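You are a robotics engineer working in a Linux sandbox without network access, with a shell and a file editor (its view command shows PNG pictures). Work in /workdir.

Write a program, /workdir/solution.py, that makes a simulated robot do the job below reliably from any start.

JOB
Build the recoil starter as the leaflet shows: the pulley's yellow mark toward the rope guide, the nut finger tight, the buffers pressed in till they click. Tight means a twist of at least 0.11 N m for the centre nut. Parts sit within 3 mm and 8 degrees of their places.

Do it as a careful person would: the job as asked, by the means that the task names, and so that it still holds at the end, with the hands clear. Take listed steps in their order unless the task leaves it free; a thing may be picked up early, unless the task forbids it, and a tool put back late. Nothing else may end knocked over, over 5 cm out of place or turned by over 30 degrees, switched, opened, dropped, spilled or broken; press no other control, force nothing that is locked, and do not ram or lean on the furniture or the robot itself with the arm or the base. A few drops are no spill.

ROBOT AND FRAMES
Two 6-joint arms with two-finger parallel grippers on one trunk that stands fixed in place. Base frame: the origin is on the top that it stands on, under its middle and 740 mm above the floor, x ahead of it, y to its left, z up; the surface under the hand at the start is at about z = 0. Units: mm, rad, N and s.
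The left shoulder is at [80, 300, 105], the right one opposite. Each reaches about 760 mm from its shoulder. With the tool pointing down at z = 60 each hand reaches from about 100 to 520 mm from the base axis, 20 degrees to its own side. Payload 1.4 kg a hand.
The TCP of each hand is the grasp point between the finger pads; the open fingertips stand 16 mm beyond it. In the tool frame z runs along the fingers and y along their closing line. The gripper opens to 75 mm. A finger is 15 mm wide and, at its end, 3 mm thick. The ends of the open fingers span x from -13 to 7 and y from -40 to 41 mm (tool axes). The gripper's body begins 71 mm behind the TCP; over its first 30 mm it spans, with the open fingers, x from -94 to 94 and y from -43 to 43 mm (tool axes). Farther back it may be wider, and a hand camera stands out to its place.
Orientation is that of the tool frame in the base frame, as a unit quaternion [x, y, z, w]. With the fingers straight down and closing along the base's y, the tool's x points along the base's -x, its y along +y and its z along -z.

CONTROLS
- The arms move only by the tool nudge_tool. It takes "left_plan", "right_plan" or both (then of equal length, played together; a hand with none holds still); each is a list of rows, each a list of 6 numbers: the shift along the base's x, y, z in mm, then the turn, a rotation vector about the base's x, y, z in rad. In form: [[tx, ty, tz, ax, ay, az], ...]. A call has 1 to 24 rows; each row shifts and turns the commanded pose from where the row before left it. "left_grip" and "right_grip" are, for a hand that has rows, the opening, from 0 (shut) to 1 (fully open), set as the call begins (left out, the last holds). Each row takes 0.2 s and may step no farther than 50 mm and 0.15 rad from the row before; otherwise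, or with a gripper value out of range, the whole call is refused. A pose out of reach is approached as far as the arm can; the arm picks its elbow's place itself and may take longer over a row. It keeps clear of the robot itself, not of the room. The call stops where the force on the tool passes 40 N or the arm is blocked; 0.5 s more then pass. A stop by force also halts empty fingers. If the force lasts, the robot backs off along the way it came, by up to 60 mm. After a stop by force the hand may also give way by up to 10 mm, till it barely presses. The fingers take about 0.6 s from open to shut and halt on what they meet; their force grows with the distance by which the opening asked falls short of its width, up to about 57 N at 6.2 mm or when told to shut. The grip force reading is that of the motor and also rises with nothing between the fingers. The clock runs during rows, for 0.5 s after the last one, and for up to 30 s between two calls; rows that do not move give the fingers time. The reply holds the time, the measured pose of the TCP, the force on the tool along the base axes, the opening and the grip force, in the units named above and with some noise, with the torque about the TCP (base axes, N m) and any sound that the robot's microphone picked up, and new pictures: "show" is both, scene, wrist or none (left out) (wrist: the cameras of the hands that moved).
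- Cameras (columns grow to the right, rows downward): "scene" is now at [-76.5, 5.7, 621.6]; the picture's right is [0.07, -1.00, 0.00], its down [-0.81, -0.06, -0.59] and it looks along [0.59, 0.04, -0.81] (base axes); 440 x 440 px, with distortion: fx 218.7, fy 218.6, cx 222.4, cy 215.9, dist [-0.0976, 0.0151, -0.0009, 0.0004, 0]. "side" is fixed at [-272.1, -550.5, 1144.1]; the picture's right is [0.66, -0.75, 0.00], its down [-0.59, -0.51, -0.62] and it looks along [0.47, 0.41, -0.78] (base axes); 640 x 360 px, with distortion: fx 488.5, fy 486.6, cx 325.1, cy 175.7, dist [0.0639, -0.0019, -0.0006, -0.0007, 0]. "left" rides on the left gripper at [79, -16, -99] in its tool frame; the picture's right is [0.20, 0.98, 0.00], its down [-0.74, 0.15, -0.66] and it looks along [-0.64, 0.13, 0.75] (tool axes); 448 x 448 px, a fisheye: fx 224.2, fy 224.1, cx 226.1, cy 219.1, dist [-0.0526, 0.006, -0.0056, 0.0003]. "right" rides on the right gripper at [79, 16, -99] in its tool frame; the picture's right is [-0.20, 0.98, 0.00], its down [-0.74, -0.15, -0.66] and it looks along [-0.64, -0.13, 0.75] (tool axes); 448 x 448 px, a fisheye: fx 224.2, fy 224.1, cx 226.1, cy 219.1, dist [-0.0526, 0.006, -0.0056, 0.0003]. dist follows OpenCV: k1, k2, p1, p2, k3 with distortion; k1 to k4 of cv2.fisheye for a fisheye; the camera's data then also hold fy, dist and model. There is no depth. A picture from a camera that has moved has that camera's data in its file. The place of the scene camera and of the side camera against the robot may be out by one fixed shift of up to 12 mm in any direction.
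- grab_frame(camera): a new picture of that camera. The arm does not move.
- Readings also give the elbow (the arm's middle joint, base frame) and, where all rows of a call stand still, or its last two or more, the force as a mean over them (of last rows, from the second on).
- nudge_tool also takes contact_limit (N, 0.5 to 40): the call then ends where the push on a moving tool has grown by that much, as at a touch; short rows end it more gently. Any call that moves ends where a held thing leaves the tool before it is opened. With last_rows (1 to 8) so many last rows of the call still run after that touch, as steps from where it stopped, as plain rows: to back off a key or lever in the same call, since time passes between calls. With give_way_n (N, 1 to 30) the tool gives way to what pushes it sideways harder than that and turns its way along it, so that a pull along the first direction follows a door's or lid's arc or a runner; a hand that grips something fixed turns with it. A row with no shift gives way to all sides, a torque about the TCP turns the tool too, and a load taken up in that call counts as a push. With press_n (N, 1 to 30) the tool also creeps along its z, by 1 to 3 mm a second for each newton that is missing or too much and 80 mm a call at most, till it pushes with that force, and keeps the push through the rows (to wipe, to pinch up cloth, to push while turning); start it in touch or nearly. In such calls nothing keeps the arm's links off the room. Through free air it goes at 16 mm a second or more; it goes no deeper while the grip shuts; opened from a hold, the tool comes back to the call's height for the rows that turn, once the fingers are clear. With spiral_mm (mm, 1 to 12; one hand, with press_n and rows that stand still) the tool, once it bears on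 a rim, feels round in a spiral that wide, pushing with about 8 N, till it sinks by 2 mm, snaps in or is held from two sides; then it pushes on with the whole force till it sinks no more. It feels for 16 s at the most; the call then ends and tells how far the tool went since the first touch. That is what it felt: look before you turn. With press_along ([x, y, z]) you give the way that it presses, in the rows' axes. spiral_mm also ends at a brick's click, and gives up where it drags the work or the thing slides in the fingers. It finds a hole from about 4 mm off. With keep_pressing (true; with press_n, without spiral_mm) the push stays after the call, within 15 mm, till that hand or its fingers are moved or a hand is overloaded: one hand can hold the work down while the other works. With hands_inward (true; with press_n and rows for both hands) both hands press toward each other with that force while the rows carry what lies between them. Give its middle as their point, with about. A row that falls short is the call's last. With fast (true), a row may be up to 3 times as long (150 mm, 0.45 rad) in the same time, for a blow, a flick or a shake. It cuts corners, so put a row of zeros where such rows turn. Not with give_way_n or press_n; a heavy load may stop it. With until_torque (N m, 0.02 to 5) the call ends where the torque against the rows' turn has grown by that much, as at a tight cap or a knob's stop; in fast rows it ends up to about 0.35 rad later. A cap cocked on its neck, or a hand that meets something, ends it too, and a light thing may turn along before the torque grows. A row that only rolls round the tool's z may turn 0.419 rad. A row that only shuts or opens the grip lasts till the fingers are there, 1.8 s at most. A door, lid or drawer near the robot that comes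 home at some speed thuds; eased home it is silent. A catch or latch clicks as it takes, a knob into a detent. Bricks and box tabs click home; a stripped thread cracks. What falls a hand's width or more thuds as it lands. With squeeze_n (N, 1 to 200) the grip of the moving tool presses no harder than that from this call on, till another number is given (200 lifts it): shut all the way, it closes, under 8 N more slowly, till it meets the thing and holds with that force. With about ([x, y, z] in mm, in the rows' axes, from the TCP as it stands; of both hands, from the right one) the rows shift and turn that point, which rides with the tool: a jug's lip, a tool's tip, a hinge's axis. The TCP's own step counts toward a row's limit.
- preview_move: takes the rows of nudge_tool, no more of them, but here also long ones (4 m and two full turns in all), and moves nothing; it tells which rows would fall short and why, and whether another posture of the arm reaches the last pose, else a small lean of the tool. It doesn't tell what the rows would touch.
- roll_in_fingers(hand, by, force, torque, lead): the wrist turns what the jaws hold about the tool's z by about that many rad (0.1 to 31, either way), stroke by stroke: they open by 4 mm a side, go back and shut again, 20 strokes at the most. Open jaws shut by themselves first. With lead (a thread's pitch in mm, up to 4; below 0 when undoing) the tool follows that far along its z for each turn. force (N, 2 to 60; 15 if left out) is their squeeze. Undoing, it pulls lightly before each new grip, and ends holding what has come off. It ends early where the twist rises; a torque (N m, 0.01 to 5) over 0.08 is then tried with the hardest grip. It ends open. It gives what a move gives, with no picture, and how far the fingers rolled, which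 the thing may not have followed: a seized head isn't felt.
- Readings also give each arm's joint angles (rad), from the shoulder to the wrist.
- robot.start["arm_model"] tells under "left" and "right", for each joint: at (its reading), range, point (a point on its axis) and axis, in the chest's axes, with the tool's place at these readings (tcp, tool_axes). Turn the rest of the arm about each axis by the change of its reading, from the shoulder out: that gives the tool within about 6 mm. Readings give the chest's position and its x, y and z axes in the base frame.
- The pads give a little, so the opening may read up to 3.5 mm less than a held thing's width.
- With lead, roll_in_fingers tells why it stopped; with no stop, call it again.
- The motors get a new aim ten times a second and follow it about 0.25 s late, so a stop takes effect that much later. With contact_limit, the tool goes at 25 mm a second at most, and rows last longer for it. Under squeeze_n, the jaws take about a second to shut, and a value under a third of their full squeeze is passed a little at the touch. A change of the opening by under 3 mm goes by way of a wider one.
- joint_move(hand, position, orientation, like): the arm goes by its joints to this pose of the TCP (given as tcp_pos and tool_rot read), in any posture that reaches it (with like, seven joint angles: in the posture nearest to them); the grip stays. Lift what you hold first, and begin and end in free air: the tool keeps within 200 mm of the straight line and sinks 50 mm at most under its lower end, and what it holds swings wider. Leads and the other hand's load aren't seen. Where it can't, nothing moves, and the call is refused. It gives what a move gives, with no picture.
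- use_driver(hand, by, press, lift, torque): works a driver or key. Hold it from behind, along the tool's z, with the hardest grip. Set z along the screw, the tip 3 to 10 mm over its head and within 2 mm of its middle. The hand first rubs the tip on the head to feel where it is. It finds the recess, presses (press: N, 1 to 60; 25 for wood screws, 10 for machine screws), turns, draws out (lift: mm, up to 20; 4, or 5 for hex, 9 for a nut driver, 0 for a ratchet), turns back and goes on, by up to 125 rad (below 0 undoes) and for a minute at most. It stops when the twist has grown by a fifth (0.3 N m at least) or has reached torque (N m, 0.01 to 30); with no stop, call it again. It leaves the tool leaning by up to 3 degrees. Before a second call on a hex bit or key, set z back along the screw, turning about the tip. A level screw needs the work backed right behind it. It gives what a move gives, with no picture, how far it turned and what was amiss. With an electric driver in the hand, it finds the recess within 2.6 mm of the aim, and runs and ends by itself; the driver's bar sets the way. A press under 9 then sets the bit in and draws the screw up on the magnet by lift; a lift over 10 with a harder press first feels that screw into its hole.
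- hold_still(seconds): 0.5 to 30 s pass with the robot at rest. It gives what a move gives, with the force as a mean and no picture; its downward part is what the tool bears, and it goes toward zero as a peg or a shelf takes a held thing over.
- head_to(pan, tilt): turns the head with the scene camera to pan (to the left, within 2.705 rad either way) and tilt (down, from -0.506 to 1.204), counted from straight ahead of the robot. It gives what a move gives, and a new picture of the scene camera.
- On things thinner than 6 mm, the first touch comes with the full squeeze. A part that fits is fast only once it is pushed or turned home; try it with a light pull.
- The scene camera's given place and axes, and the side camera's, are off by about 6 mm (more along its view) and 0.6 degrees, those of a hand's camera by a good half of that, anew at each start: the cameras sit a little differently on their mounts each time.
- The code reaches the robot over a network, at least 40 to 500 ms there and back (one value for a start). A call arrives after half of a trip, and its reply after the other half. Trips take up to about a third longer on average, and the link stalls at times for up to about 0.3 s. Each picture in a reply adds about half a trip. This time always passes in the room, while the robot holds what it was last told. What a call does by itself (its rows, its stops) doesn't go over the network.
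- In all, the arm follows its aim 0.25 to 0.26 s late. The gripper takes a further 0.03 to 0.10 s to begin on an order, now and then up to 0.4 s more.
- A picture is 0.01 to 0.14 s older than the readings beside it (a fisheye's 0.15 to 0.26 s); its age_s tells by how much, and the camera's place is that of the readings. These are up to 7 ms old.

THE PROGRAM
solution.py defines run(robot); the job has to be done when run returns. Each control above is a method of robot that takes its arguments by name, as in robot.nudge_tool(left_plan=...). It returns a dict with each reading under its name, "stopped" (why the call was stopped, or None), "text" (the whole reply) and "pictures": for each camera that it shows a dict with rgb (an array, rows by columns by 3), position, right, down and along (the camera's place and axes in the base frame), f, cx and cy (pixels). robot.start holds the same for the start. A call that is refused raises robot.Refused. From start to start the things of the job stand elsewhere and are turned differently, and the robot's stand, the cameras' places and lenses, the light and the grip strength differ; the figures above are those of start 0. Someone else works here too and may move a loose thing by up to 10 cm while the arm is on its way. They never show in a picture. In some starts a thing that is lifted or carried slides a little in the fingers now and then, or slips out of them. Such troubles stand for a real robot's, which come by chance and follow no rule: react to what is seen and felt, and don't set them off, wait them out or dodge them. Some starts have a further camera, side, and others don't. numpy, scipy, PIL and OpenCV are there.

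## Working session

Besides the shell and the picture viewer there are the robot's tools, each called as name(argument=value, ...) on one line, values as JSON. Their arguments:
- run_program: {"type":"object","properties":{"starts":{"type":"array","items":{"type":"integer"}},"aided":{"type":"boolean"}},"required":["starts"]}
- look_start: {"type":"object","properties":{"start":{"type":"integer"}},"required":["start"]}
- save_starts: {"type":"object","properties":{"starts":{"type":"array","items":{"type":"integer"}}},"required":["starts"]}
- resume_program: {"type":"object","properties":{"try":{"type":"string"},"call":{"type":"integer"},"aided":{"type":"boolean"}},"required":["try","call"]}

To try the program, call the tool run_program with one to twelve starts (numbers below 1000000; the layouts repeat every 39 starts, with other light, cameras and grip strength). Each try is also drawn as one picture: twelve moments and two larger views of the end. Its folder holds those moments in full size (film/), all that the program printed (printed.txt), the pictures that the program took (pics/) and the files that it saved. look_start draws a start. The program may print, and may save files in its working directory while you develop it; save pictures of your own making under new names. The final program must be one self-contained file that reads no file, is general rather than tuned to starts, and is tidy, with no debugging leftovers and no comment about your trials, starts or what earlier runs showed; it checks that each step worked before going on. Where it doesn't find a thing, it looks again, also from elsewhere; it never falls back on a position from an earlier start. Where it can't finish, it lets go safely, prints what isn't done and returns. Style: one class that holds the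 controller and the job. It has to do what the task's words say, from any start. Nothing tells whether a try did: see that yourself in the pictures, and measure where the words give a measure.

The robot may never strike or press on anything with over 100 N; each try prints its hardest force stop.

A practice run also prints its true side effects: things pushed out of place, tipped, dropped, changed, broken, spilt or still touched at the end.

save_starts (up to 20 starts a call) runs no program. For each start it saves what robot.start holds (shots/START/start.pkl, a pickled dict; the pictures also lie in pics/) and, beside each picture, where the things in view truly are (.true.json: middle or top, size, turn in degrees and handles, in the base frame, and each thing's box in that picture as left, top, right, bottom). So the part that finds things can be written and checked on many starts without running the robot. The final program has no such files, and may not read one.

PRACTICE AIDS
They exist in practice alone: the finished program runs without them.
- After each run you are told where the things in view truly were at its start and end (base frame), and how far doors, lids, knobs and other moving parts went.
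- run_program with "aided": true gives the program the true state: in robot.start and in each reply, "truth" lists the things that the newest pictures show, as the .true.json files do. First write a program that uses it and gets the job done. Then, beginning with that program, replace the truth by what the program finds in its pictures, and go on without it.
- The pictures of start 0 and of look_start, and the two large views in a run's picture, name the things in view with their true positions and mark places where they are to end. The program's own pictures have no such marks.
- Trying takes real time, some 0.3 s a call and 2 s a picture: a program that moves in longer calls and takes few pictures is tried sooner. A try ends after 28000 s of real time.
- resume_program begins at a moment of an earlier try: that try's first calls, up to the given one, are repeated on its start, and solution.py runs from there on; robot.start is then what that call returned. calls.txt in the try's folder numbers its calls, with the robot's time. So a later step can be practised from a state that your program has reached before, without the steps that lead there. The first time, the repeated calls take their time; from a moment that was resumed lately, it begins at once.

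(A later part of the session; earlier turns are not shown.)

run_program(starts=[5,8,9,14,15,17,34,26,12,6,11,3], aided=true)

```text
start 5: the program ran to its end; ended at 2187 s after 1294 calls; force stops 0; side effects: none; picture: runs/041_start5/film.png
truly, at the start (base frame, mm): spring cassette middle [146.0, 133.0, 6.0], turned -23.0 degrees; spring cover disc middle [277.0, 97.0, 19.0], turned -90.0 degrees; rope pulley middle [390.0, 135.0, 13.0], turned -101.0 degrees; pawl middle [463.0, -152.0, 4.0], turned 61.0 degrees; pawl middle [443.0, -37.0, 4.0], turned -136.0 degrees; friction bush middle [210.0, -84.0, 5.0], turned -81.0 degrees; pawl retainer middle [144.0, -116.0, 6.0], turned -120.0 degrees; rope guide middle [437.0, 257.0, 9.0], turned 120.0 degrees; air baffle middle [442.0, -265.0, 8.0], turned -89.0 degrees; centre nut middle [166.0, -208.0, 6.0], turned -84.0 degrees; corner buffer middle [502.0, 60.0, 11.0], turned 83.0 degrees; corner buffer middle [198.0, 29.0, 11.0], turned 163.0 degrees; corner buffer middle [170.0, -12.0, 11.0], turned -89.0 degrees; corner buffer middle [28.0, -154.0, 11.0], turned 38.0 degrees; starter parts board middle [275.0, -285.0, 12.0], turned -90.0 degrees; shim board middle [277.0, 97.0, 9.0], turned -90.0 degrees
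truly, at the end (base frame, mm): spring cassette middle [340.0, -64.0, 28.0], turned -90.0 degrees; spring cover disc middle [340.0, -60.0, 34.0], turned -104.0 degrees; rope pulley middle [340.0, -60.0, 48.0], turned -88.0 degrees; pawl middle [334.0, -44.0, 58.0], turned 94.0 degrees; pawl middle [347.0, -77.0, 58.0], turned -87.0 degrees; friction bush middle [340.0, -60.0, 62.0], turned 81.0 degrees; pawl retainer middle [340.0, -61.0, 73.0], turned -45.0 degrees; rope guide middle [276.0, -60.0, 43.0], turned 90.0 degrees; air baffle middle [340.0, -60.0, 60.0], turned -90.0 degrees; centre nut middle [340.0, -60.0, 85.0], turned -90.0 degrees; corner buffer middle [288.0, -8.0, 56.0], turned -158.0 degrees; corner buffer middle [392.0, -112.0, 56.0], turned -39.0 degrees; corner buffer middle [288.0, -112.0, 56.0], turned -11.0 degrees; corner buffer middle [392.0, -8.0, 56.0], turned 5.0 degrees; cylinder barrel middle [255.0, -528.0, 30.0], turned -90.0 degrees; starter parts board middle [275.0, -285.0, 12.0], turned -90.0 degrees

start 8: the program ran to its end; ended at 1897 s after 1217 calls; force stops 0; side effects: none; picture: runs/041_start8/film.png
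truly, at the start (base frame, mm): spring cassette middle [465.0, 283.0, 6.0], turned -158.0 degrees; spring cover disc middle [293.0, 204.0, 19.0], turned -62.0 degrees; rope pulley middle [395.0, 388.0, 13.0], turned 80.0 degrees; pawl middle [461.0, 78.0, 4.0], turned -119.0 degrees; pawl middle [372.0, -72.0, 4.0], turned -151.0 degrees; friction bush middle [160.0, 53.0, 5.0], turned -47.0 degrees; pawl retainer middle [49.0, 98.0, 6.0], turned -125.0 degrees; rope guide middle [183.0, 139.0, 9.0], turned 150.0 degrees; air baffle middle [426.0, -190.0, 8.0], turned -93.0 degrees; centre nut middle [425.0, -103.0, 6.0], turned 128.0 degrees; corner buffer middle [127.0, -20.0, 11.0], turned -163.0 degrees; corner buffer middle [177.0, 97.0, 11.0], turned -63.0 degrees; corner buffer middle [398.0, -306.0, 11.0], turned -6.0 degrees; corner buffer middle [155.0, -114.0, 11.0], turned 150.0 degrees; shim board middle [293.0, 204.0, 9.0], turned -62.0 degrees; base gasket middle [450.0, -460.0, 19.0], turned -90.0 degrees
truly, at the end (base frame, mm): spring cassette middle [340.0, 37.0, 28.0], turned -90.0 degrees; spring cover disc middle [340.0, 40.0, 34.0], turned -29.0 degrees; rope pulley middle [340.0, 40.0, 48.0], turned -89.0 degrees; pawl middle [346.0, 23.0, 58.0], turned -88.0 degrees; pawl middle [333.0, 57.0, 58.0], turned 90.0 degrees; friction bush middle [340.0, 40.0, 62.0], turned -15.0 degrees; pawl retainer middle [340.0, 40.0, 73.0], turned -78.0 degrees; rope guide middle [276.0, 40.0, 43.0], turned 91.0 degrees; air baffle middle [340.0, 41.0, 60.0], turned -90.0 degrees; centre nut middle [340.0, 40.0, 85.0], turned 164.0 degrees; corner buffer middle [288.0, 92.0, 56.0], turned -31.0 degrees; corner buffer middle [392.0, 92.0, 56.0], turned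 122.0 degrees; corner buffer middle [392.0, -12.0, 56.0], turned 9.0 degrees; corner buffer middle [288.0, -12.0, 56.0], turned 8.0 degrees; cylinder barrel middle [255.0, -428.0, 30.0], turned -90.0 degrees; new piston middle [250.0, -520.0, 18.0], turned -90.0 degrees

start 9: the program ran to its end; ended at 1797 s after 1064 calls; force stops 0; side effects: none; picture: runs/041_start9/film.png
truly, at the start (base frame, mm): spring cassette middle [82.0, -116.0, 6.0], turned 23.0 degrees; spring cover disc middle [357.0, 12.0, 19.0], turned -95.0 degrees; rope pulley middle [129.0, 152.0, 13.0], turned 115.0 degrees; pawl middle [360.0, -312.0, 4.0], turned -21.0 degrees; pawl middle [190.0, -272.0, 4.0], turned -43.0 degrees; friction bush middle [295.0, -277.0, 5.0], turned 68.0 degrees; pawl retainer middle [432.0, 194.0, 6.0], turned 136.0 degrees; rope guide middle [188.0, -47.0, 9.0], turned -156.0 degrees; air baffle middle [440.0, -425.0, 8.0], turned -102.0 degrees; centre nut middle [366.0, -391.0, 6.0], turned 100.0 degrees; corner buffer middle [487.0, -141.0, 11.0], turned -118.0 degrees; corner buffer middle [149.0, -162.0, 11.0], turned -61.0 degrees; corner buffer middle [100.0, -474.0, 11.0], turned -59.0 degrees; corner buffer middle [189.0, -164.0, 11.0], turned 13.0 degrees; starter parts board middle [275.0, -385.0, 12.0], turned -90.0 degrees; starter leaflet middle [638.0, -160.0, 133.0], turned -90.0 degrees
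truly, at the end (base frame, mm): spring cassette middle [340.0, -164.0, 28.0], turned -91.0 degrees; spring cover disc middle [340.0, -160.0, 34.0], turned 36.0 degrees; rope pulley middle [340.0, -160.0, 48.0], turned -91.0 degrees; pawl middle [345.0, -177.0, 58.0], turned -91.0 degrees; pawl middle [334.0, -143.0, 58.0], turned 87.0 degrees; friction bush middle [340.0, -160.0, 62.0], turned -114.0 degrees; pawl retainer middle [339.0, -160.0, 73.0], turned 59.0 degrees; rope guide middle [276.0, -160.0, 43.0], turned -91.0 degrees; air baffle middle [339.0, -161.0, 60.0], turned -90.0 degrees; centre nut middle [340.0, -160.0, 85.0], turned -164.0 degrees; corner buffer middle [392.0, -212.0, 56.0], turned -81.0 degrees; corner buffer middle [392.0, -108.0, 57.0], turned -57.0 degrees; corner buffer middle [288.0, -212.0, 56.0], turned 31.0 degrees; corner buffer middle [288.0, -108.0, 56.0], turned 75.0 degrees; starter parts board middle [275.0, -385.0, 12.0], turned -90.0 degrees; cylinder barrel middle [255.0, -628.0, 30.0], turned -90.0 degrees

start 14: the program ran to its end; ended at 2669 s after 1465 calls; force stops 0; side effects: none; picture: runs/041_start14/film.png
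truly, at the start (base frame, mm): spring cassette middle [224.0, 220.0, 6.0], turned 132.0 degrees; spring cover disc middle [229.0, 78.0, 19.0], turned -59.0 degrees; rope pulley middle [512.0, 219.0, 13.0], turned -173.0 degrees; pawl middle [151.0, -44.0, 4.0], turned 158.0 degrees; pawl middle [522.0, -68.0, 4.0], turned 150.0 degrees; friction bush middle [483.0, -357.0, 5.0], turned -39.0 degrees; pawl retainer middle [427.0, 97.0, 6.0], turned -115.0 degrees; rope guide middle [470.0, 17.0, 9.0], turned 92.0 degrees; air baffle middle [457.0, -227.0, 8.0], turned -86.0 degrees; centre nut middle [496.0, -129.0, 6.0], turned 174.0 degrees; corner buffer middle [496.0, -31.0, 11.0], turned 120.0 degrees; corner buffer middle [162.0, -97.0, 11.0], turned 45.0 degrees; corner buffer middle [342.0, -165.0, 11.0], turned -108.0 degrees; corner buffer middle [381.0, -415.0, 11.0], turned 83.0 degrees; starter parts board middle [275.0, -285.0, 12.0], turned -90.0 degrees; base gasket middle [450.0, -560.0, 19.0], turned -90.0 degrees
truly, at the end (base frame, mm): spring cassette middle [340.0, -63.0, 28.0], turned -90.0 degrees; spring cover disc middle [340.0, -60.0, 34.0], turned 73.0 degrees; rope pulley middle [340.0, -60.0, 48.0], turned -89.0 degrees; pawl middle [346.0, -77.0, 58.0], turned -89.0 degrees; pawl middle [333.0, -43.0, 58.0], turned 91.0 degrees; friction bush middle [340.0, -60.0, 62.0], turned 170.0 degrees; pawl retainer middle [341.0, -60.0, 73.0], turned 8.0 degrees; rope guide middle [276.0, -60.0, 43.0], turned 93.0 degrees; air baffle middle [339.0, -61.0, 60.0], turned -90.0 degrees; centre nut middle [340.0, -60.0, 85.0], turned 106.0 degrees; corner buffer middle [288.0, -8.0, 56.0], turned 2.0 degrees; corner buffer middle [392.0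, -112.0, 56.0], turned -150.0 degrees; corner buffer middle [288.0, -112.0, 56.0], turned 114.0 degrees; corner buffer middle [392.0, -8.0, 56.0], turned 115.0 degrees; cylinder barrel middle [255.0, -528.0, 30.0], turned -90.0 degrees; starter parts board middle [275.0, -285.0, 12.0], turned -90.0 degrees

start 15: the program ran to its end; ended at 2311 s after 1180 calls; force stops 0; side effects: none; picture: runs/041_start15/film.png
truly, at the start (base frame, mm): spring cassette middle [164.0, 457.0, 6.0], turned 17.0 degrees; spring cover disc middle [259.0, 325.0, 19.0], turned -109.0 degrees; rope pulley middle [416.0, 314.0, 13.0], turned -68.0 degrees; pawl middle [118.0, -27.0, 4.0], turned 67.0 degrees; pawl middle [341.0, -241.0, 4.0], turned 0.0 degrees; friction bush middle [182.0, -9.0, 5.0], turned 32.0 degrees; pawl retainer middle [440.0, 497.0, 6.0], turned 83.0 degrees; rope guide middle [447.0, 156.0, 9.0], turned 4.0 degrees; air baffle middle [434.0, -53.0, 8.0], turned 165.0 degrees; centre nut middle [355.0, 22.0, 6.0], turned 113.0 degrees; corner buffer middle [167.0, 91.0, 11.0], turned 126.0 degrees; corner buffer middle [177.0, 154.0, 11.0], turned 113.0 degrees; corner buffer middle [528.0, -173.0, 11.0], turned 159.0 degrees; corner buffer middle [238.0, 100.0, 11.0], turned -81.0 degrees; base gasket middle [450.0, -360.0, 19.0], turned -90.0 degrees; gasket board middle [450.0, -405.0, 9.0], turned -90.0 degrees
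truly, at the end (base frame, mm): spring cover disc middle [340.0, 140.0, 34.0], turned -18.0 degrees; rope pulley middle [340.0, 140.0, 48.0], turned -90.0 degrees; pawl middle [333.0, 157.0, 58.0], turned 90.0 degrees; pawl middle [346.0, 123.0, 58.0], turned -88.0 degrees; friction bush middle [340.0, 140.0, 62.0], turned 82.0 degrees; pawl retainer middle [340.0, 139.0, 73.0], turned -129.0 degrees; rope guide middle [276.0, 140.0, 43.0], turned -90.0 degrees; air baffle middle [341.0, 139.0, 60.0], turned -180.0 degrees; centre nut middle [340.0, 140.0, 85.0], turned -104.0 degrees; corner buffer middle [392.0, 192.0, 56.0], turned -76.0 degrees; corner buffer middle [392.0, 88.0, 56.0], turned 83.0 degrees; corner buffer middle [288.0, 88.0, 56.0], turned -168.0 degrees; corner buffer middle [288.0, 192.0, 56.0], turned 112.0 degrees; new piston middle [250.0, -420.0, 18.0], turned -90.0 degrees; piston pin middle [245.0, -492.0, 16.0], turned -90.0 degrees; cylinder barrel middle [255.0, -328.0, 30.0], turned -90.0 degrees

start 17: the program ran to its end; ended at 2151 s after 1099 calls; force stops 0; side effects: none; picture: runs/041_start17/film.png
truly, at the start (base frame, mm): spring cassette middle [219.0, 187.0, 6.0], turned 174.0 degrees; spring cover disc middle [350.0, 199.0, 19.0], turned -80.0 degrees; rope pulley middle [366.0, 324.0, 13.0], turned 96.0 degrees; pawl middle [335.0, -193.0, 4.0], turned 19.0 degrees; pawl middle [132.0, -49.0, 4.0], turned 151.0 degrees; friction bush middle [219.0, -347.0, 5.0], turned 9.0 degrees; pawl retainer middle [119.0, 166.0, 6.0], turned 140.0 degrees; rope guide middle [244.0, 105.0, 9.0], turned 3.0 degrees; air baffle middle [386.0, -301.0, 8.0], turned 106.0 degrees; centre nut middle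 [458.0, -188.0, 6.0], turned 165.0 degrees; corner buffer middle [162.0, -58.0, 11.0], turned -92.0 degrees; corner buffer middle [286.0, -173.0, 18.0], turned -101.0 degrees; corner buffer middle [189.0, -130.0, 11.0], turned -88.0 degrees; corner buffer middle [91.0, 63.0, 11.0], turned -46.0 degrees; shim board middle [350.0, 199.0, 9.0], turned -80.0 degrees; starter parts board middle [225.0, -235.0, 12.0], turned -90.0 degrees
truly, at the end (base frame, mm): spring cassette middle [290.0, -14.0, 28.0], turned -91.0 degrees; rope pulley middle [290.0, -10.0, 48.0], turned -89.0 degrees; pawl middle [284.0, 6.0, 58.0], turned 90.0 degrees; pawl middle [297.0, -26.0, 58.0], turned -85.0 degrees; friction bush middle [290.0, -10.0, 62.0], turned -173.0 degrees; pawl retainer middle [290.0, -10.0, 73.0], turned 107.0 degrees; rope guide middle [226.0, -10.0, 43.0], turned -90.0 degrees; air baffle middle [290.0, -10.0, 60.0], turned -180.0 degrees; centre nut middle [290.0, -10.0, 85.0], turned 105.0 degrees; corner buffer middle [238.0, 42.0, 56.0], turned 101.0 degrees; corner buffer middle [238.0, -62.0, 56.0], turned -147.0 degrees; corner buffer middle [342.0, -62.0, 56.0], turned 117.0 degrees; corner buffer middle [342.0, 42.0, 56.0], turned -146.0 degrees; cylinder barrel middle [205.0, -478.0, 30.0], turned -90.0 degrees; new piston middle [200.0, -570.0, 18.0], turned -90.0 degrees; starter parts board middle [225.0, -235.0, 12.0], turned -90.0 degrees

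start 34: the program ran to its end; ended at 723 s after 389 calls; force stops 0; side effects: none; picture: runs/041_start34/film.png
truly, at the start (base frame, mm): spring cassette middle [176.0, 207.0, 6.0], turned 113.0 degrees; spring cover disc middle [119.0, 7.0, 19.0], turned -114.0 degrees; rope pulley middle [330.0, 116.0, 13.0], turned 97.0 degrees; pawl middle [406.0, -49.0, 4.0], turned -8.0 degrees; pawl middle [96.0, -65.0, 4.0], turned -100.0 degrees; friction bush middle [282.0, -439.0, 5.0], turned -176.0 degrees; pawl retainer middle [407.0, -12.0, 6.0], turned 41.0 degrees; rope guide middle [432.0, -118.0, 9.0], turned -37.0 degrees; air baffle middle [404.0, -320.0, 8.0], turned -79.0 degrees; centre nut middle [201.0, -100.0, 6.0], turned -75.0 degrees; corner buffer middle [186.0, -224.0, 11.0], turned -153.0 degrees; corner buffer middle [204.0, 7.0, 11.0], turned -5.0 degrees; corner buffer middle [401.0, -190.0, 11.0], turned -108.0 degrees; corner buffer middle [129.0, -298.0, 11.0], turned 88.0 degrees; starter parts board middle [225.0, -335.0, 12.0], turned -90.0 degrees; starter leaflet middle [597.0, -136.0, 133.0], turned -90.0 degrees
truly, at the end (base frame, mm): spring cassette middle [290.0, -114.0, 28.0], turned -91.0 degrees; spring cover disc middle [290.0, -110.0, 34.0], turned -25.0 degrees; rope pulley middle [290.0, -110.0, 48.0], turned -91.0 degrees; pawl middle [406.0, -49.0, 4.0], turned -8.0 degrees; pawl middle [96.0, -65.0, 4.0], turned -100.0 degrees; friction bush middle [282.0, -439.0, 5.0], turned -176.0 degrees; pawl retainer middle [407.0, -12.0, 6.0], turned 41.0 degrees; rope guide middle [432.0, -118.0, 9.0], turned -37.0 degrees; air baffle middle [404.0, -320.0, 8.0], turned -79.0 degrees; centre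 nut middle [201.0, -100.0, 6.0], turned -75.0 degrees; corner buffer middle [186.0, -224.0, 11.0], turned -153.0 degrees; corner buffer middle [204.0, 7.0, 11.0], turned -5.0 degrees; corner buffer middle [401.0, -190.0, 11.0], turned -108.0 degrees; corner buffer middle [129.0, -298.0, 11.0], turned 88.0 degrees; starter parts board middle [225.0, -335.0, 12.0], turned -90.0 degrees; cylinder barrel middle [205.0, -578.0, 30.0], turned -90.0 degrees
Not finished: there is no way to take the pawl. Still to be fitted: pawl, bush, retainer, nut, guide, baffle, buffer.

start 26: the program ran to its end; ended at 2157 s after 1229 calls; force stops 0; side effects: none; picture: runs/041_start26/film.png
truly, at the start (base frame, mm): spring cassette middle [125.0, 69.0, 6.0], turned 176.0 degrees; spring cover disc middle [317.0, 100.0, 19.0], turned -102.0 degrees; rope pulley middle [392.0, 225.0, 13.0], turned -157.0 degrees; pawl middle [459.0, -110.0, 4.0], turned -96.0 degrees; pawl middle [152.0, -281.0, 4.0], turned -68.0 degrees; pawl retainer middle [472.0, -51.0, 6.0], turned -144.0 degrees; rope guide middle [484.0, 181.0, 9.0], turned 98.0 degrees; air baffle middle [433.0, -236.0, 8.0], turned -21.0 degrees; centre nut middle [357.0, -404.0, 6.0], turned 84.0 degrees; corner buffer middle [486.0, 25.0, 11.0], turned 54.0 degrees; corner buffer middle [318.0, -427.0, 11.0], turned -50.0 degrees; corner buffer middle [245.0, -60.0, 9.0], turned -88.0 degrees; corner buffer middle [368.0, -436.0, 11.0], turned 91.0 degrees; starter parts board middle [275.0, -285.0, 12.0], turned -90.0 degrees; shim board middle [317.0, 100.0, 9.0], turned -102.0 degrees; cylinder barrel middle [255.0, -528.0, 30.0], turned -90.0 degrees
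truly, at the end (base frame, mm): spring cassette middle [340.0, -64.0, 28.0], turned -91.0 degrees; spring cover disc middle [340.0, -60.0, 34.0], turned -132.0 degrees; rope pulley middle [340.0, -60.0, 48.0], turned -89.0 degrees; pawl middle [345.0, -76.0, 58.0], turned -87.0 degrees; pawl middle [333.0, -44.0, 58.0], turned 92.0 degrees; pawl retainer middle [340.0, -60.0, 73.0], turned -150.0 degrees; air baffle middle [339.0, -60.0, 60.0], turned 0.0 degrees; centre nut middle [340.0, -60.0, 85.0], turned 166.0 degrees; corner buffer middle [392.0, -112.0, 56.0], turned 75.0 degrees; corner buffer middle [288.0, -112.0, 56.0], turned 28.0 degrees; corner buffer middle [392.0, -8.0, 56.0], turned 49.0 degrees; corner buffer middle [288.0, -8.0, 56.0], turned -179.0 degrees; cylinder barrel middle [255.0, -528.0, 30.0], turned -90.0 degrees; starter parts board middle [275.0, -285.0, 12.0], turned -90.0 degrees; new piston middle [250.0, -620.0, 18.0], turned -90.0 degrees; cylinder head middle [345.0, -615.0, 11.0], turned -90.0 degrees

start 12: the program ran to its end; ended at 2162 s after 1491 calls; force stops 0; side effects: none; picture: runs/041_start12/film.png
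truly, at the start (base frame, mm): spring cassette middle [100.0, 33.0, 6.0], turned -164.0 degrees; spring cover disc middle [218.0, 237.0, 19.0], turned -91.0 degrees; rope pulley middle [292.0, 397.0, 13.0], turned 65.0 degrees; pawl middle [351.0, 152.0, 4.0], turned 23.0 degrees; pawl middle [-9.0, -196.0, 4.0], turned -14.0 degrees; friction bush middle [416.0, -34.0, 5.0], turned 146.0 degrees; pawl retainer middle [424.0, 28.0, 6.0], turned -154.0 degrees; rope guide middle [256.0, 302.0, 9.0], turned 102.0 degrees; air baffle middle [372.0, -224.0, 8.0], turned -89.0 degrees; centre nut middle [125.0, 6.0, 7.0], turned -155.0 degrees; corner buffer middle [235.0, 162.0, 11.0], turned 62.0 degrees; corner buffer middle [437.0, 121.0, 11.0], turned -133.0 degrees; corner buffer middle [129.0, -50.0, 11.0], turned -152.0 degrees; corner buffer middle [344.0, -70.0, 11.0], turned -97.0 degrees; base gasket middle [400.0, -460.0, 19.0], turned -90.0 degrees; shim board middle [218.0, 237.0, 9.0], turned -91.0 degrees
truly, at the end (base frame, mm): spring cassette middle [290.0, 37.0, 28.0], turned -89.0 degrees; spring cover disc middle [290.0, 40.0, 34.0], turned 105.0 degrees; rope pulley middle [290.0, 40.0, 48.0], turned -92.0 degrees; pawl middle [295.0, 23.0, 58.0], turned -92.0 degrees; pawl middle [285.0, 57.0, 58.0], turned 89.0 degrees; pawl retainer middle [290.0, 41.0, 73.0], turned -10.0 degrees; rope guide middle [226.0, 40.0, 43.0], turned -89.0 degrees; air baffle middle [290.0, 39.0, 60.0], turned -90.0 degrees; centre nut middle [290.0, 40.0, 85.0], turned 49.0 degrees; corner buffer middle [342.0, 92.0, 56.0], turned 85.0 degrees; corner buffer middle [238.0, 92.0, 56.0], turned 169.0 degrees; corner buffer middle [342.0, -12.0, 56.0], turned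 62.0 degrees; corner buffer middle [238.0, -12.0, 56.0], turned 130.0 degrees; cylinder barrel middle [205.0, -428.0, 30.0], turned -90.0 degrees; new piston middle [200.0, -520.0, 18.0], turned -90.0 degrees; piston pin middle [195.0, -592.0, 16.0], turned -90.0 degrees

start 6: the program ran to its end; ended at 1093 s after 547 calls; force stops 1, the hardest at 40 N; side effects: none; picture: runs/041_start6/film.png
truly, at the start (base frame, mm): spring cassette middle [397.0, 282.0, 6.0], turned 149.0 degrees; spring cover disc middle [112.0, 13.0, 19.0], turned -110.0 degrees; rope pulley middle [413.0, -79.0, 13.0], turned 4.0 degrees; pawl middle [168.0, -132.0, 4.0], turned 116.0 degrees; pawl middle [397.0, 4.0, 4.0], turned -55.0 degrees; friction bush middle [312.0, -282.0, 8.0], turned -58.0 degrees; pawl retainer middle [349.0, 47.0, 6.0], turned 98.0 degrees; rope guide middle [351.0, 182.0, 9.0], turned -137.0 degrees; air baffle middle [370.0, -291.0, 8.0], turned -85.0 degrees; centre nut middle [409.0, -184.0, 6.0], turned -156.0 degrees; corner buffer middle [170.0, -186.0, 11.0], turned 175.0 degrees; corner buffer middle [179.0, -478.0, 11.0], turned -174.0 degrees; corner buffer middle [221.0, -203.0, 18.0], turned 127.0 degrees; corner buffer middle [179.0, -70.0, 11.0], turned 137.0 degrees; starter parts board middle [225.0, -335.0, 12.0], turned -90.0 degrees; starter leaflet middle [588.0, -92.0, 133.0], turned -89.0 degrees
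truly, at the end (base frame, mm): spring cassette middle [290.0, -113.0, 28.0], turned -91.0 degrees; spring cover disc middle [290.0, -110.0, 34.0], turned 115.0 degrees; rope pulley middle [290.0, -110.0, 48.0], turned -87.0 degrees; pawl middle [98.0, -145.0, 4.0], turned 136.0 degrees; pawl middle [297.0, -126.0, 58.0], turned -88.0 degrees; friction bush middle [312.0, -282.0, 8.0], turned -58.0 degrees; pawl retainer middle [349.0, 47.0, 6.0], turned 98.0 degrees; rope guide middle [351.0, 182.0, 9.0], turned -137.0 degrees; air baffle middle [370.0, -291.0, 8.0], turned -85.0 degrees; centre nut middle [409.0, -184.0, 6.0], turned -156.0 degrees; corner buffer middle [170.0, -186.0, 11.0], turned 175.0 degrees; corner buffer middle [179.0, -478.0, 11.0], turned -174.0 degrees; corner buffer middle [221.0, -203.0, 18.0], turned 127.0 degrees; corner buffer middle [179.0, -70.0, 11.0], turned 137.0 degrees; starter parts board middle [225.0, -335.0, 12.0], turned -90.0 degrees; cylinder barrel middle [205.0, -578.0, 30.0], turned -90.0 degrees
Not finished: there is no way to take the pawl. Still to be fitted: pawl, bush, retainer, nut, guide, baffle, buffer.

start 11: the program ran to its end; ended at 2222 s after 1187 calls; force stops 0; side effects: none; picture: runs/041_start11/film.png
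truly, at the start (base frame, mm): spring cassette middle [473.0, 167.0, 6.0], turned -113.0 degrees; spring cover disc middle [187.0, 249.0, 19.0], turned -103.0 degrees; rope pulley middle [368.0, 411.0, 13.0], turned 67.0 degrees; pawl middle [466.0, 230.0, 4.0], turned 13.0 degrees; pawl middle [161.0, -22.0, 4.0], turned 54.0 degrees; friction bush middle [497.0, -37.0, 5.0], turned 142.0 degrees; pawl retainer middle [304.0, 564.0, 6.0], turned -77.0 degrees; rope guide middle [442.0, 296.0, 9.0], turned -141.0 degrees; air baffle middle [451.0, -77.0, 13.0], turned -84.0 degrees; centre nut middle [194.0, 17.0, 6.0], turned -113.0 degrees; corner buffer middle [449.0, 67.0, 11.0], turned 109.0 degrees; corner buffer middle [76.0, -137.0, 11.0], turned 165.0 degrees; corner buffer middle [389.0, -189.0, 11.0], turned 144.0 degrees; corner buffer middle [203.0, 66.0, 11.0], turned -149.0 degrees; base gasket middle [450.0, -360.0, 19.0], turned -90.0 degrees; gasket board middle [450.0, -405.0, 9.0], turned -90.0 degrees
truly, at the end (base frame, mm): spring cassette middle [340.0, 136.0, 28.0], turned -91.0 degrees; spring cover disc middle [340.0, 140.0, 34.0], turned 75.0 degrees; rope pulley middle [340.0, 140.0, 48.0], turned -91.0 degrees; pawl middle [334.0, 157.0, 58.0], turned 88.0 degrees; pawl middle [346.0, 122.0, 58.0], turned -90.0 degrees; pawl retainer middle [340.0, 140.0, 73.0], turned 44.0 degrees; rope guide middle [276.0, 140.0, 43.0], turned 91.0 degrees; air baffle middle [340.0, 139.0, 60.0], turned -90.0 degrees; centre nut middle [340.0, 140.0, 85.0], turned 75.0 degrees; corner buffer middle [288.0, 88.0, 56.0], turned -99.0 degrees; corner buffer middle [392.0, 192.0, 56.0], turned -83.0 degrees; corner buffer middle [392.0, 88.0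, 56.0], turned -140.0 degrees; corner buffer middle [288.0, 192.0, 56.0], turned 35.0 degrees; new piston middle [250.0, -420.0, 18.0], turned -90.0 degrees; cylinder barrel middle [255.0, -328.0, 30.0], turned -90.0 degrees; piston pin middle [245.0, -492.0, 16.0], turned -90.0 degrees

start 3: the program ran to its end; ended at 1980 s after 1331 calls; force stops 0; side effects: none; picture: runs/041_start3/film.png
truly, at the start (base frame, mm): spring cassette middle [291.0, 648.0, 6.0], turned -3.0 degrees; spring cover disc middle [324.0, 516.0, 19.0], turned -70.0 degrees; rope pulley middle [445.0, 533.0, 13.0], turned 115.0 degrees; pawl middle [119.0, 85.0, 4.0], turned -24.0 degrees; pawl middle [136.0, 254.0, 4.0], turned 148.0 degrees; friction bush middle [254.0, 1.0, 9.0], turned -177.0 degrees; pawl retainer middle [91.0, 487.0, 6.0], turned 74.0 degrees; rope guide middle [225.0, 577.0, 9.0], turned 7.0 degrees; air baffle middle [507.0, 14.0, 8.0], turned -101.0 degrees; centre nut middle [344.0, -29.0, 6.0], turned -90.0 degrees; corner buffer middle [283.0, 438.0, 11.0], turned -52.0 degrees; corner buffer middle [197.0, 383.0, 11.0], turned -166.0 degrees; corner buffer middle [446.0, 245.0, 11.0], turned -140.0 degrees; corner buffer middle [180.0, 208.0, 11.0], turned -99.0 degrees; copper head gasket middle [450.0, -250.0, 19.0], turned -90.0 degrees; cylinder head middle [345.0, -215.0, 11.0], turned -90.0 degrees
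truly, at the end (base frame, mm): spring cassette middle [340.0, 336.0, 28.0], turned -90.0 degrees; spring cover disc middle [340.0, 340.0, 34.0], turned -173.0 degrees; rope pulley middle [340.0, 340.0, 48.0], turned -91.0 degrees; pawl middle [345.0, 323.0, 58.0], turned -91.0 degrees; pawl middle [334.0, 357.0, 58.0], turned 90.0 degrees; friction bush middle [340.0, 340.0, 62.0], turned -144.0 degrees; pawl retainer middle [339.0, 340.0, 73.0], turned -103.0 degrees; rope guide middle [276.0, 340.0, 43.0], turned 90.0 degrees; air baffle middle [340.0, 341.0, 60.0], turned 90.0 degrees; centre nut middle [340.0, 340.0, 85.0], turned 63.0 degrees; corner buffer middle [288.0, 288.0, 56.0], turned 109.0 degrees; corner buffer middle [392.0, 288.0, 56.0], turned -44.0 degrees; corner buffer middle [288.0, 392.0, 56.0], turned 56.0 degrees; corner buffer middle [392.0, 392.0, 56.0], turned 139.0 degrees; piston pin middle [245.0, -292.0, 16.0], turned -90.0 degrees; pin rest middle [245.0, -292.0, 6.0], turned -90.0 degrees
```

```bash
cd /workdir && ls && ls runs | tail -15 && cp -r src data/src_run41 && wc -l src/*.py && ./sm 41
```

```text
build
data
feas
lg
mains
pics
py
runs
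rw
shots
sm
solution.py
src
start0
tools
v
040_start3
040_start31
040_start7
041_start11
041_start12
041_start14
041_start15
041_start17
041_start26
041_start3
041_start34
041_start5
041_start6
041_start8
041_start9
   200 src/a_geometry.py
   132 src/b_solids.py
   102 src/c_parts.py
   267 src/d_vision.py
   130 src/e_room.py
   185 src/f_finding.py
   126 src/g_grasps.py
   505 src/m_control.py
   417 src/n_handling.py
   143 src/p_job.py
     2 src/z_main.py
  2209 total
3: cas@109:s<113 cassette gone>s dis@190:s pul@245:s paw@300:Xllsls bus@614:bbs ret@726:s nut@773:sW gui@931:s.. baf@993:s buf@1044:ssbss.<1274 hand's way>s END c1331 p151 left=2  cpu 304.62
5: cas@152:s dis@216:s pul@281:s paw@334:ls<379 missed pawl>lsXbbls... pul@658:s paw@685:s bus@736:s ret@786:s nut@833:sW gui@964:s.... baf@1044:s buf@1094:ss..ss END c1294 p156 left=2  cpu 247.40
6: cas@147:s. dis@213:s pul@276:s paw@331:ls.l<455 missed pawl>l<497 missed pawl>XX!XX!XX!XX! END c547 p74 left=12  cpu 133.50
8: cas@148:s dis@204:s pul@253:s paw@313:ls...ls.........s bus@629:s ret@676:s.. nut@749:s...W gui@910:s... baf@983:s buf@1037:ssss END c1217 p140 left=2  cpu 246.78
9: cas@145:s dis@202:s pul@268:s paw@330:lsls bus@511:s ret@563:s nut@612:sW gui@741:s baf@789:s buf@841:ss...ss.. END c1064 p130 left=2  cpu 239.28
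11: cas@145:s dis@201:s pul@250:s paw@304:ls pul@378:s paw@409:ls baf@594:b bus@645:s ret@700:s nut@749:sW gui@887:s baf@938:s buf@987:ssss END c1187 p156 left=2  cpu 236.06
12: cas@473:s dis@527:s pul@578:s paw@631:l<641 missed pawl>lsX<744 no pawl is to be found><746 no pawl is to be found><748 no pawl is to be found>ls.......s bus@952:s ret@1003:s nut@1054:sW gui@1182:s baf@1232:s buf@1288:s..sss END c1491 p141 left=2  cpu 461.79
14: cas@148:s dis@220:s<231 missed disc>s. pul@325:bs paw@416:ls..lss bus@646:s ret@700:s nut@752:sW gui@907:s............ baf@1090:s buf@1138:ssss.<1326 hand's way>s<1383 hand's way>s.. END c1465 p159 left=2  cpu 255.80
15: cas@146:s dis@201:s bus@327:b pul@358:s paw@418:lsls bus@611:s<621 bush has slipped>s ret@683:s nut@730:sW gui@864:s baf@923:s buf@979:ssss. END c1180 p153 left=2  cpu 282.96
17: cas@152:s dis@205:s pul@259:s paw@320:lslss pul@500:s bus@554:s ret@607:s nut@656:sW gui@790:s baf@839:s buf@885:ssss<1050 buffer has slipped>s END c1099 p138 left=2  cpu 237.67
26: cas@152:s dis@213:s pul@278:s paw@335:ls..Xls.....s bus@667:s ret@717:s nut@765:s.W gui@927:s baf@981:s buf@1029:sss...s END c1229 p141 left=2  cpu 263.53
34: cas@151:s dis@208:s pul@269:s paw@328:XX!Xl!Xl!Xl!Xl!Xl! END c389 p60 left=13  cpu 95.14
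```

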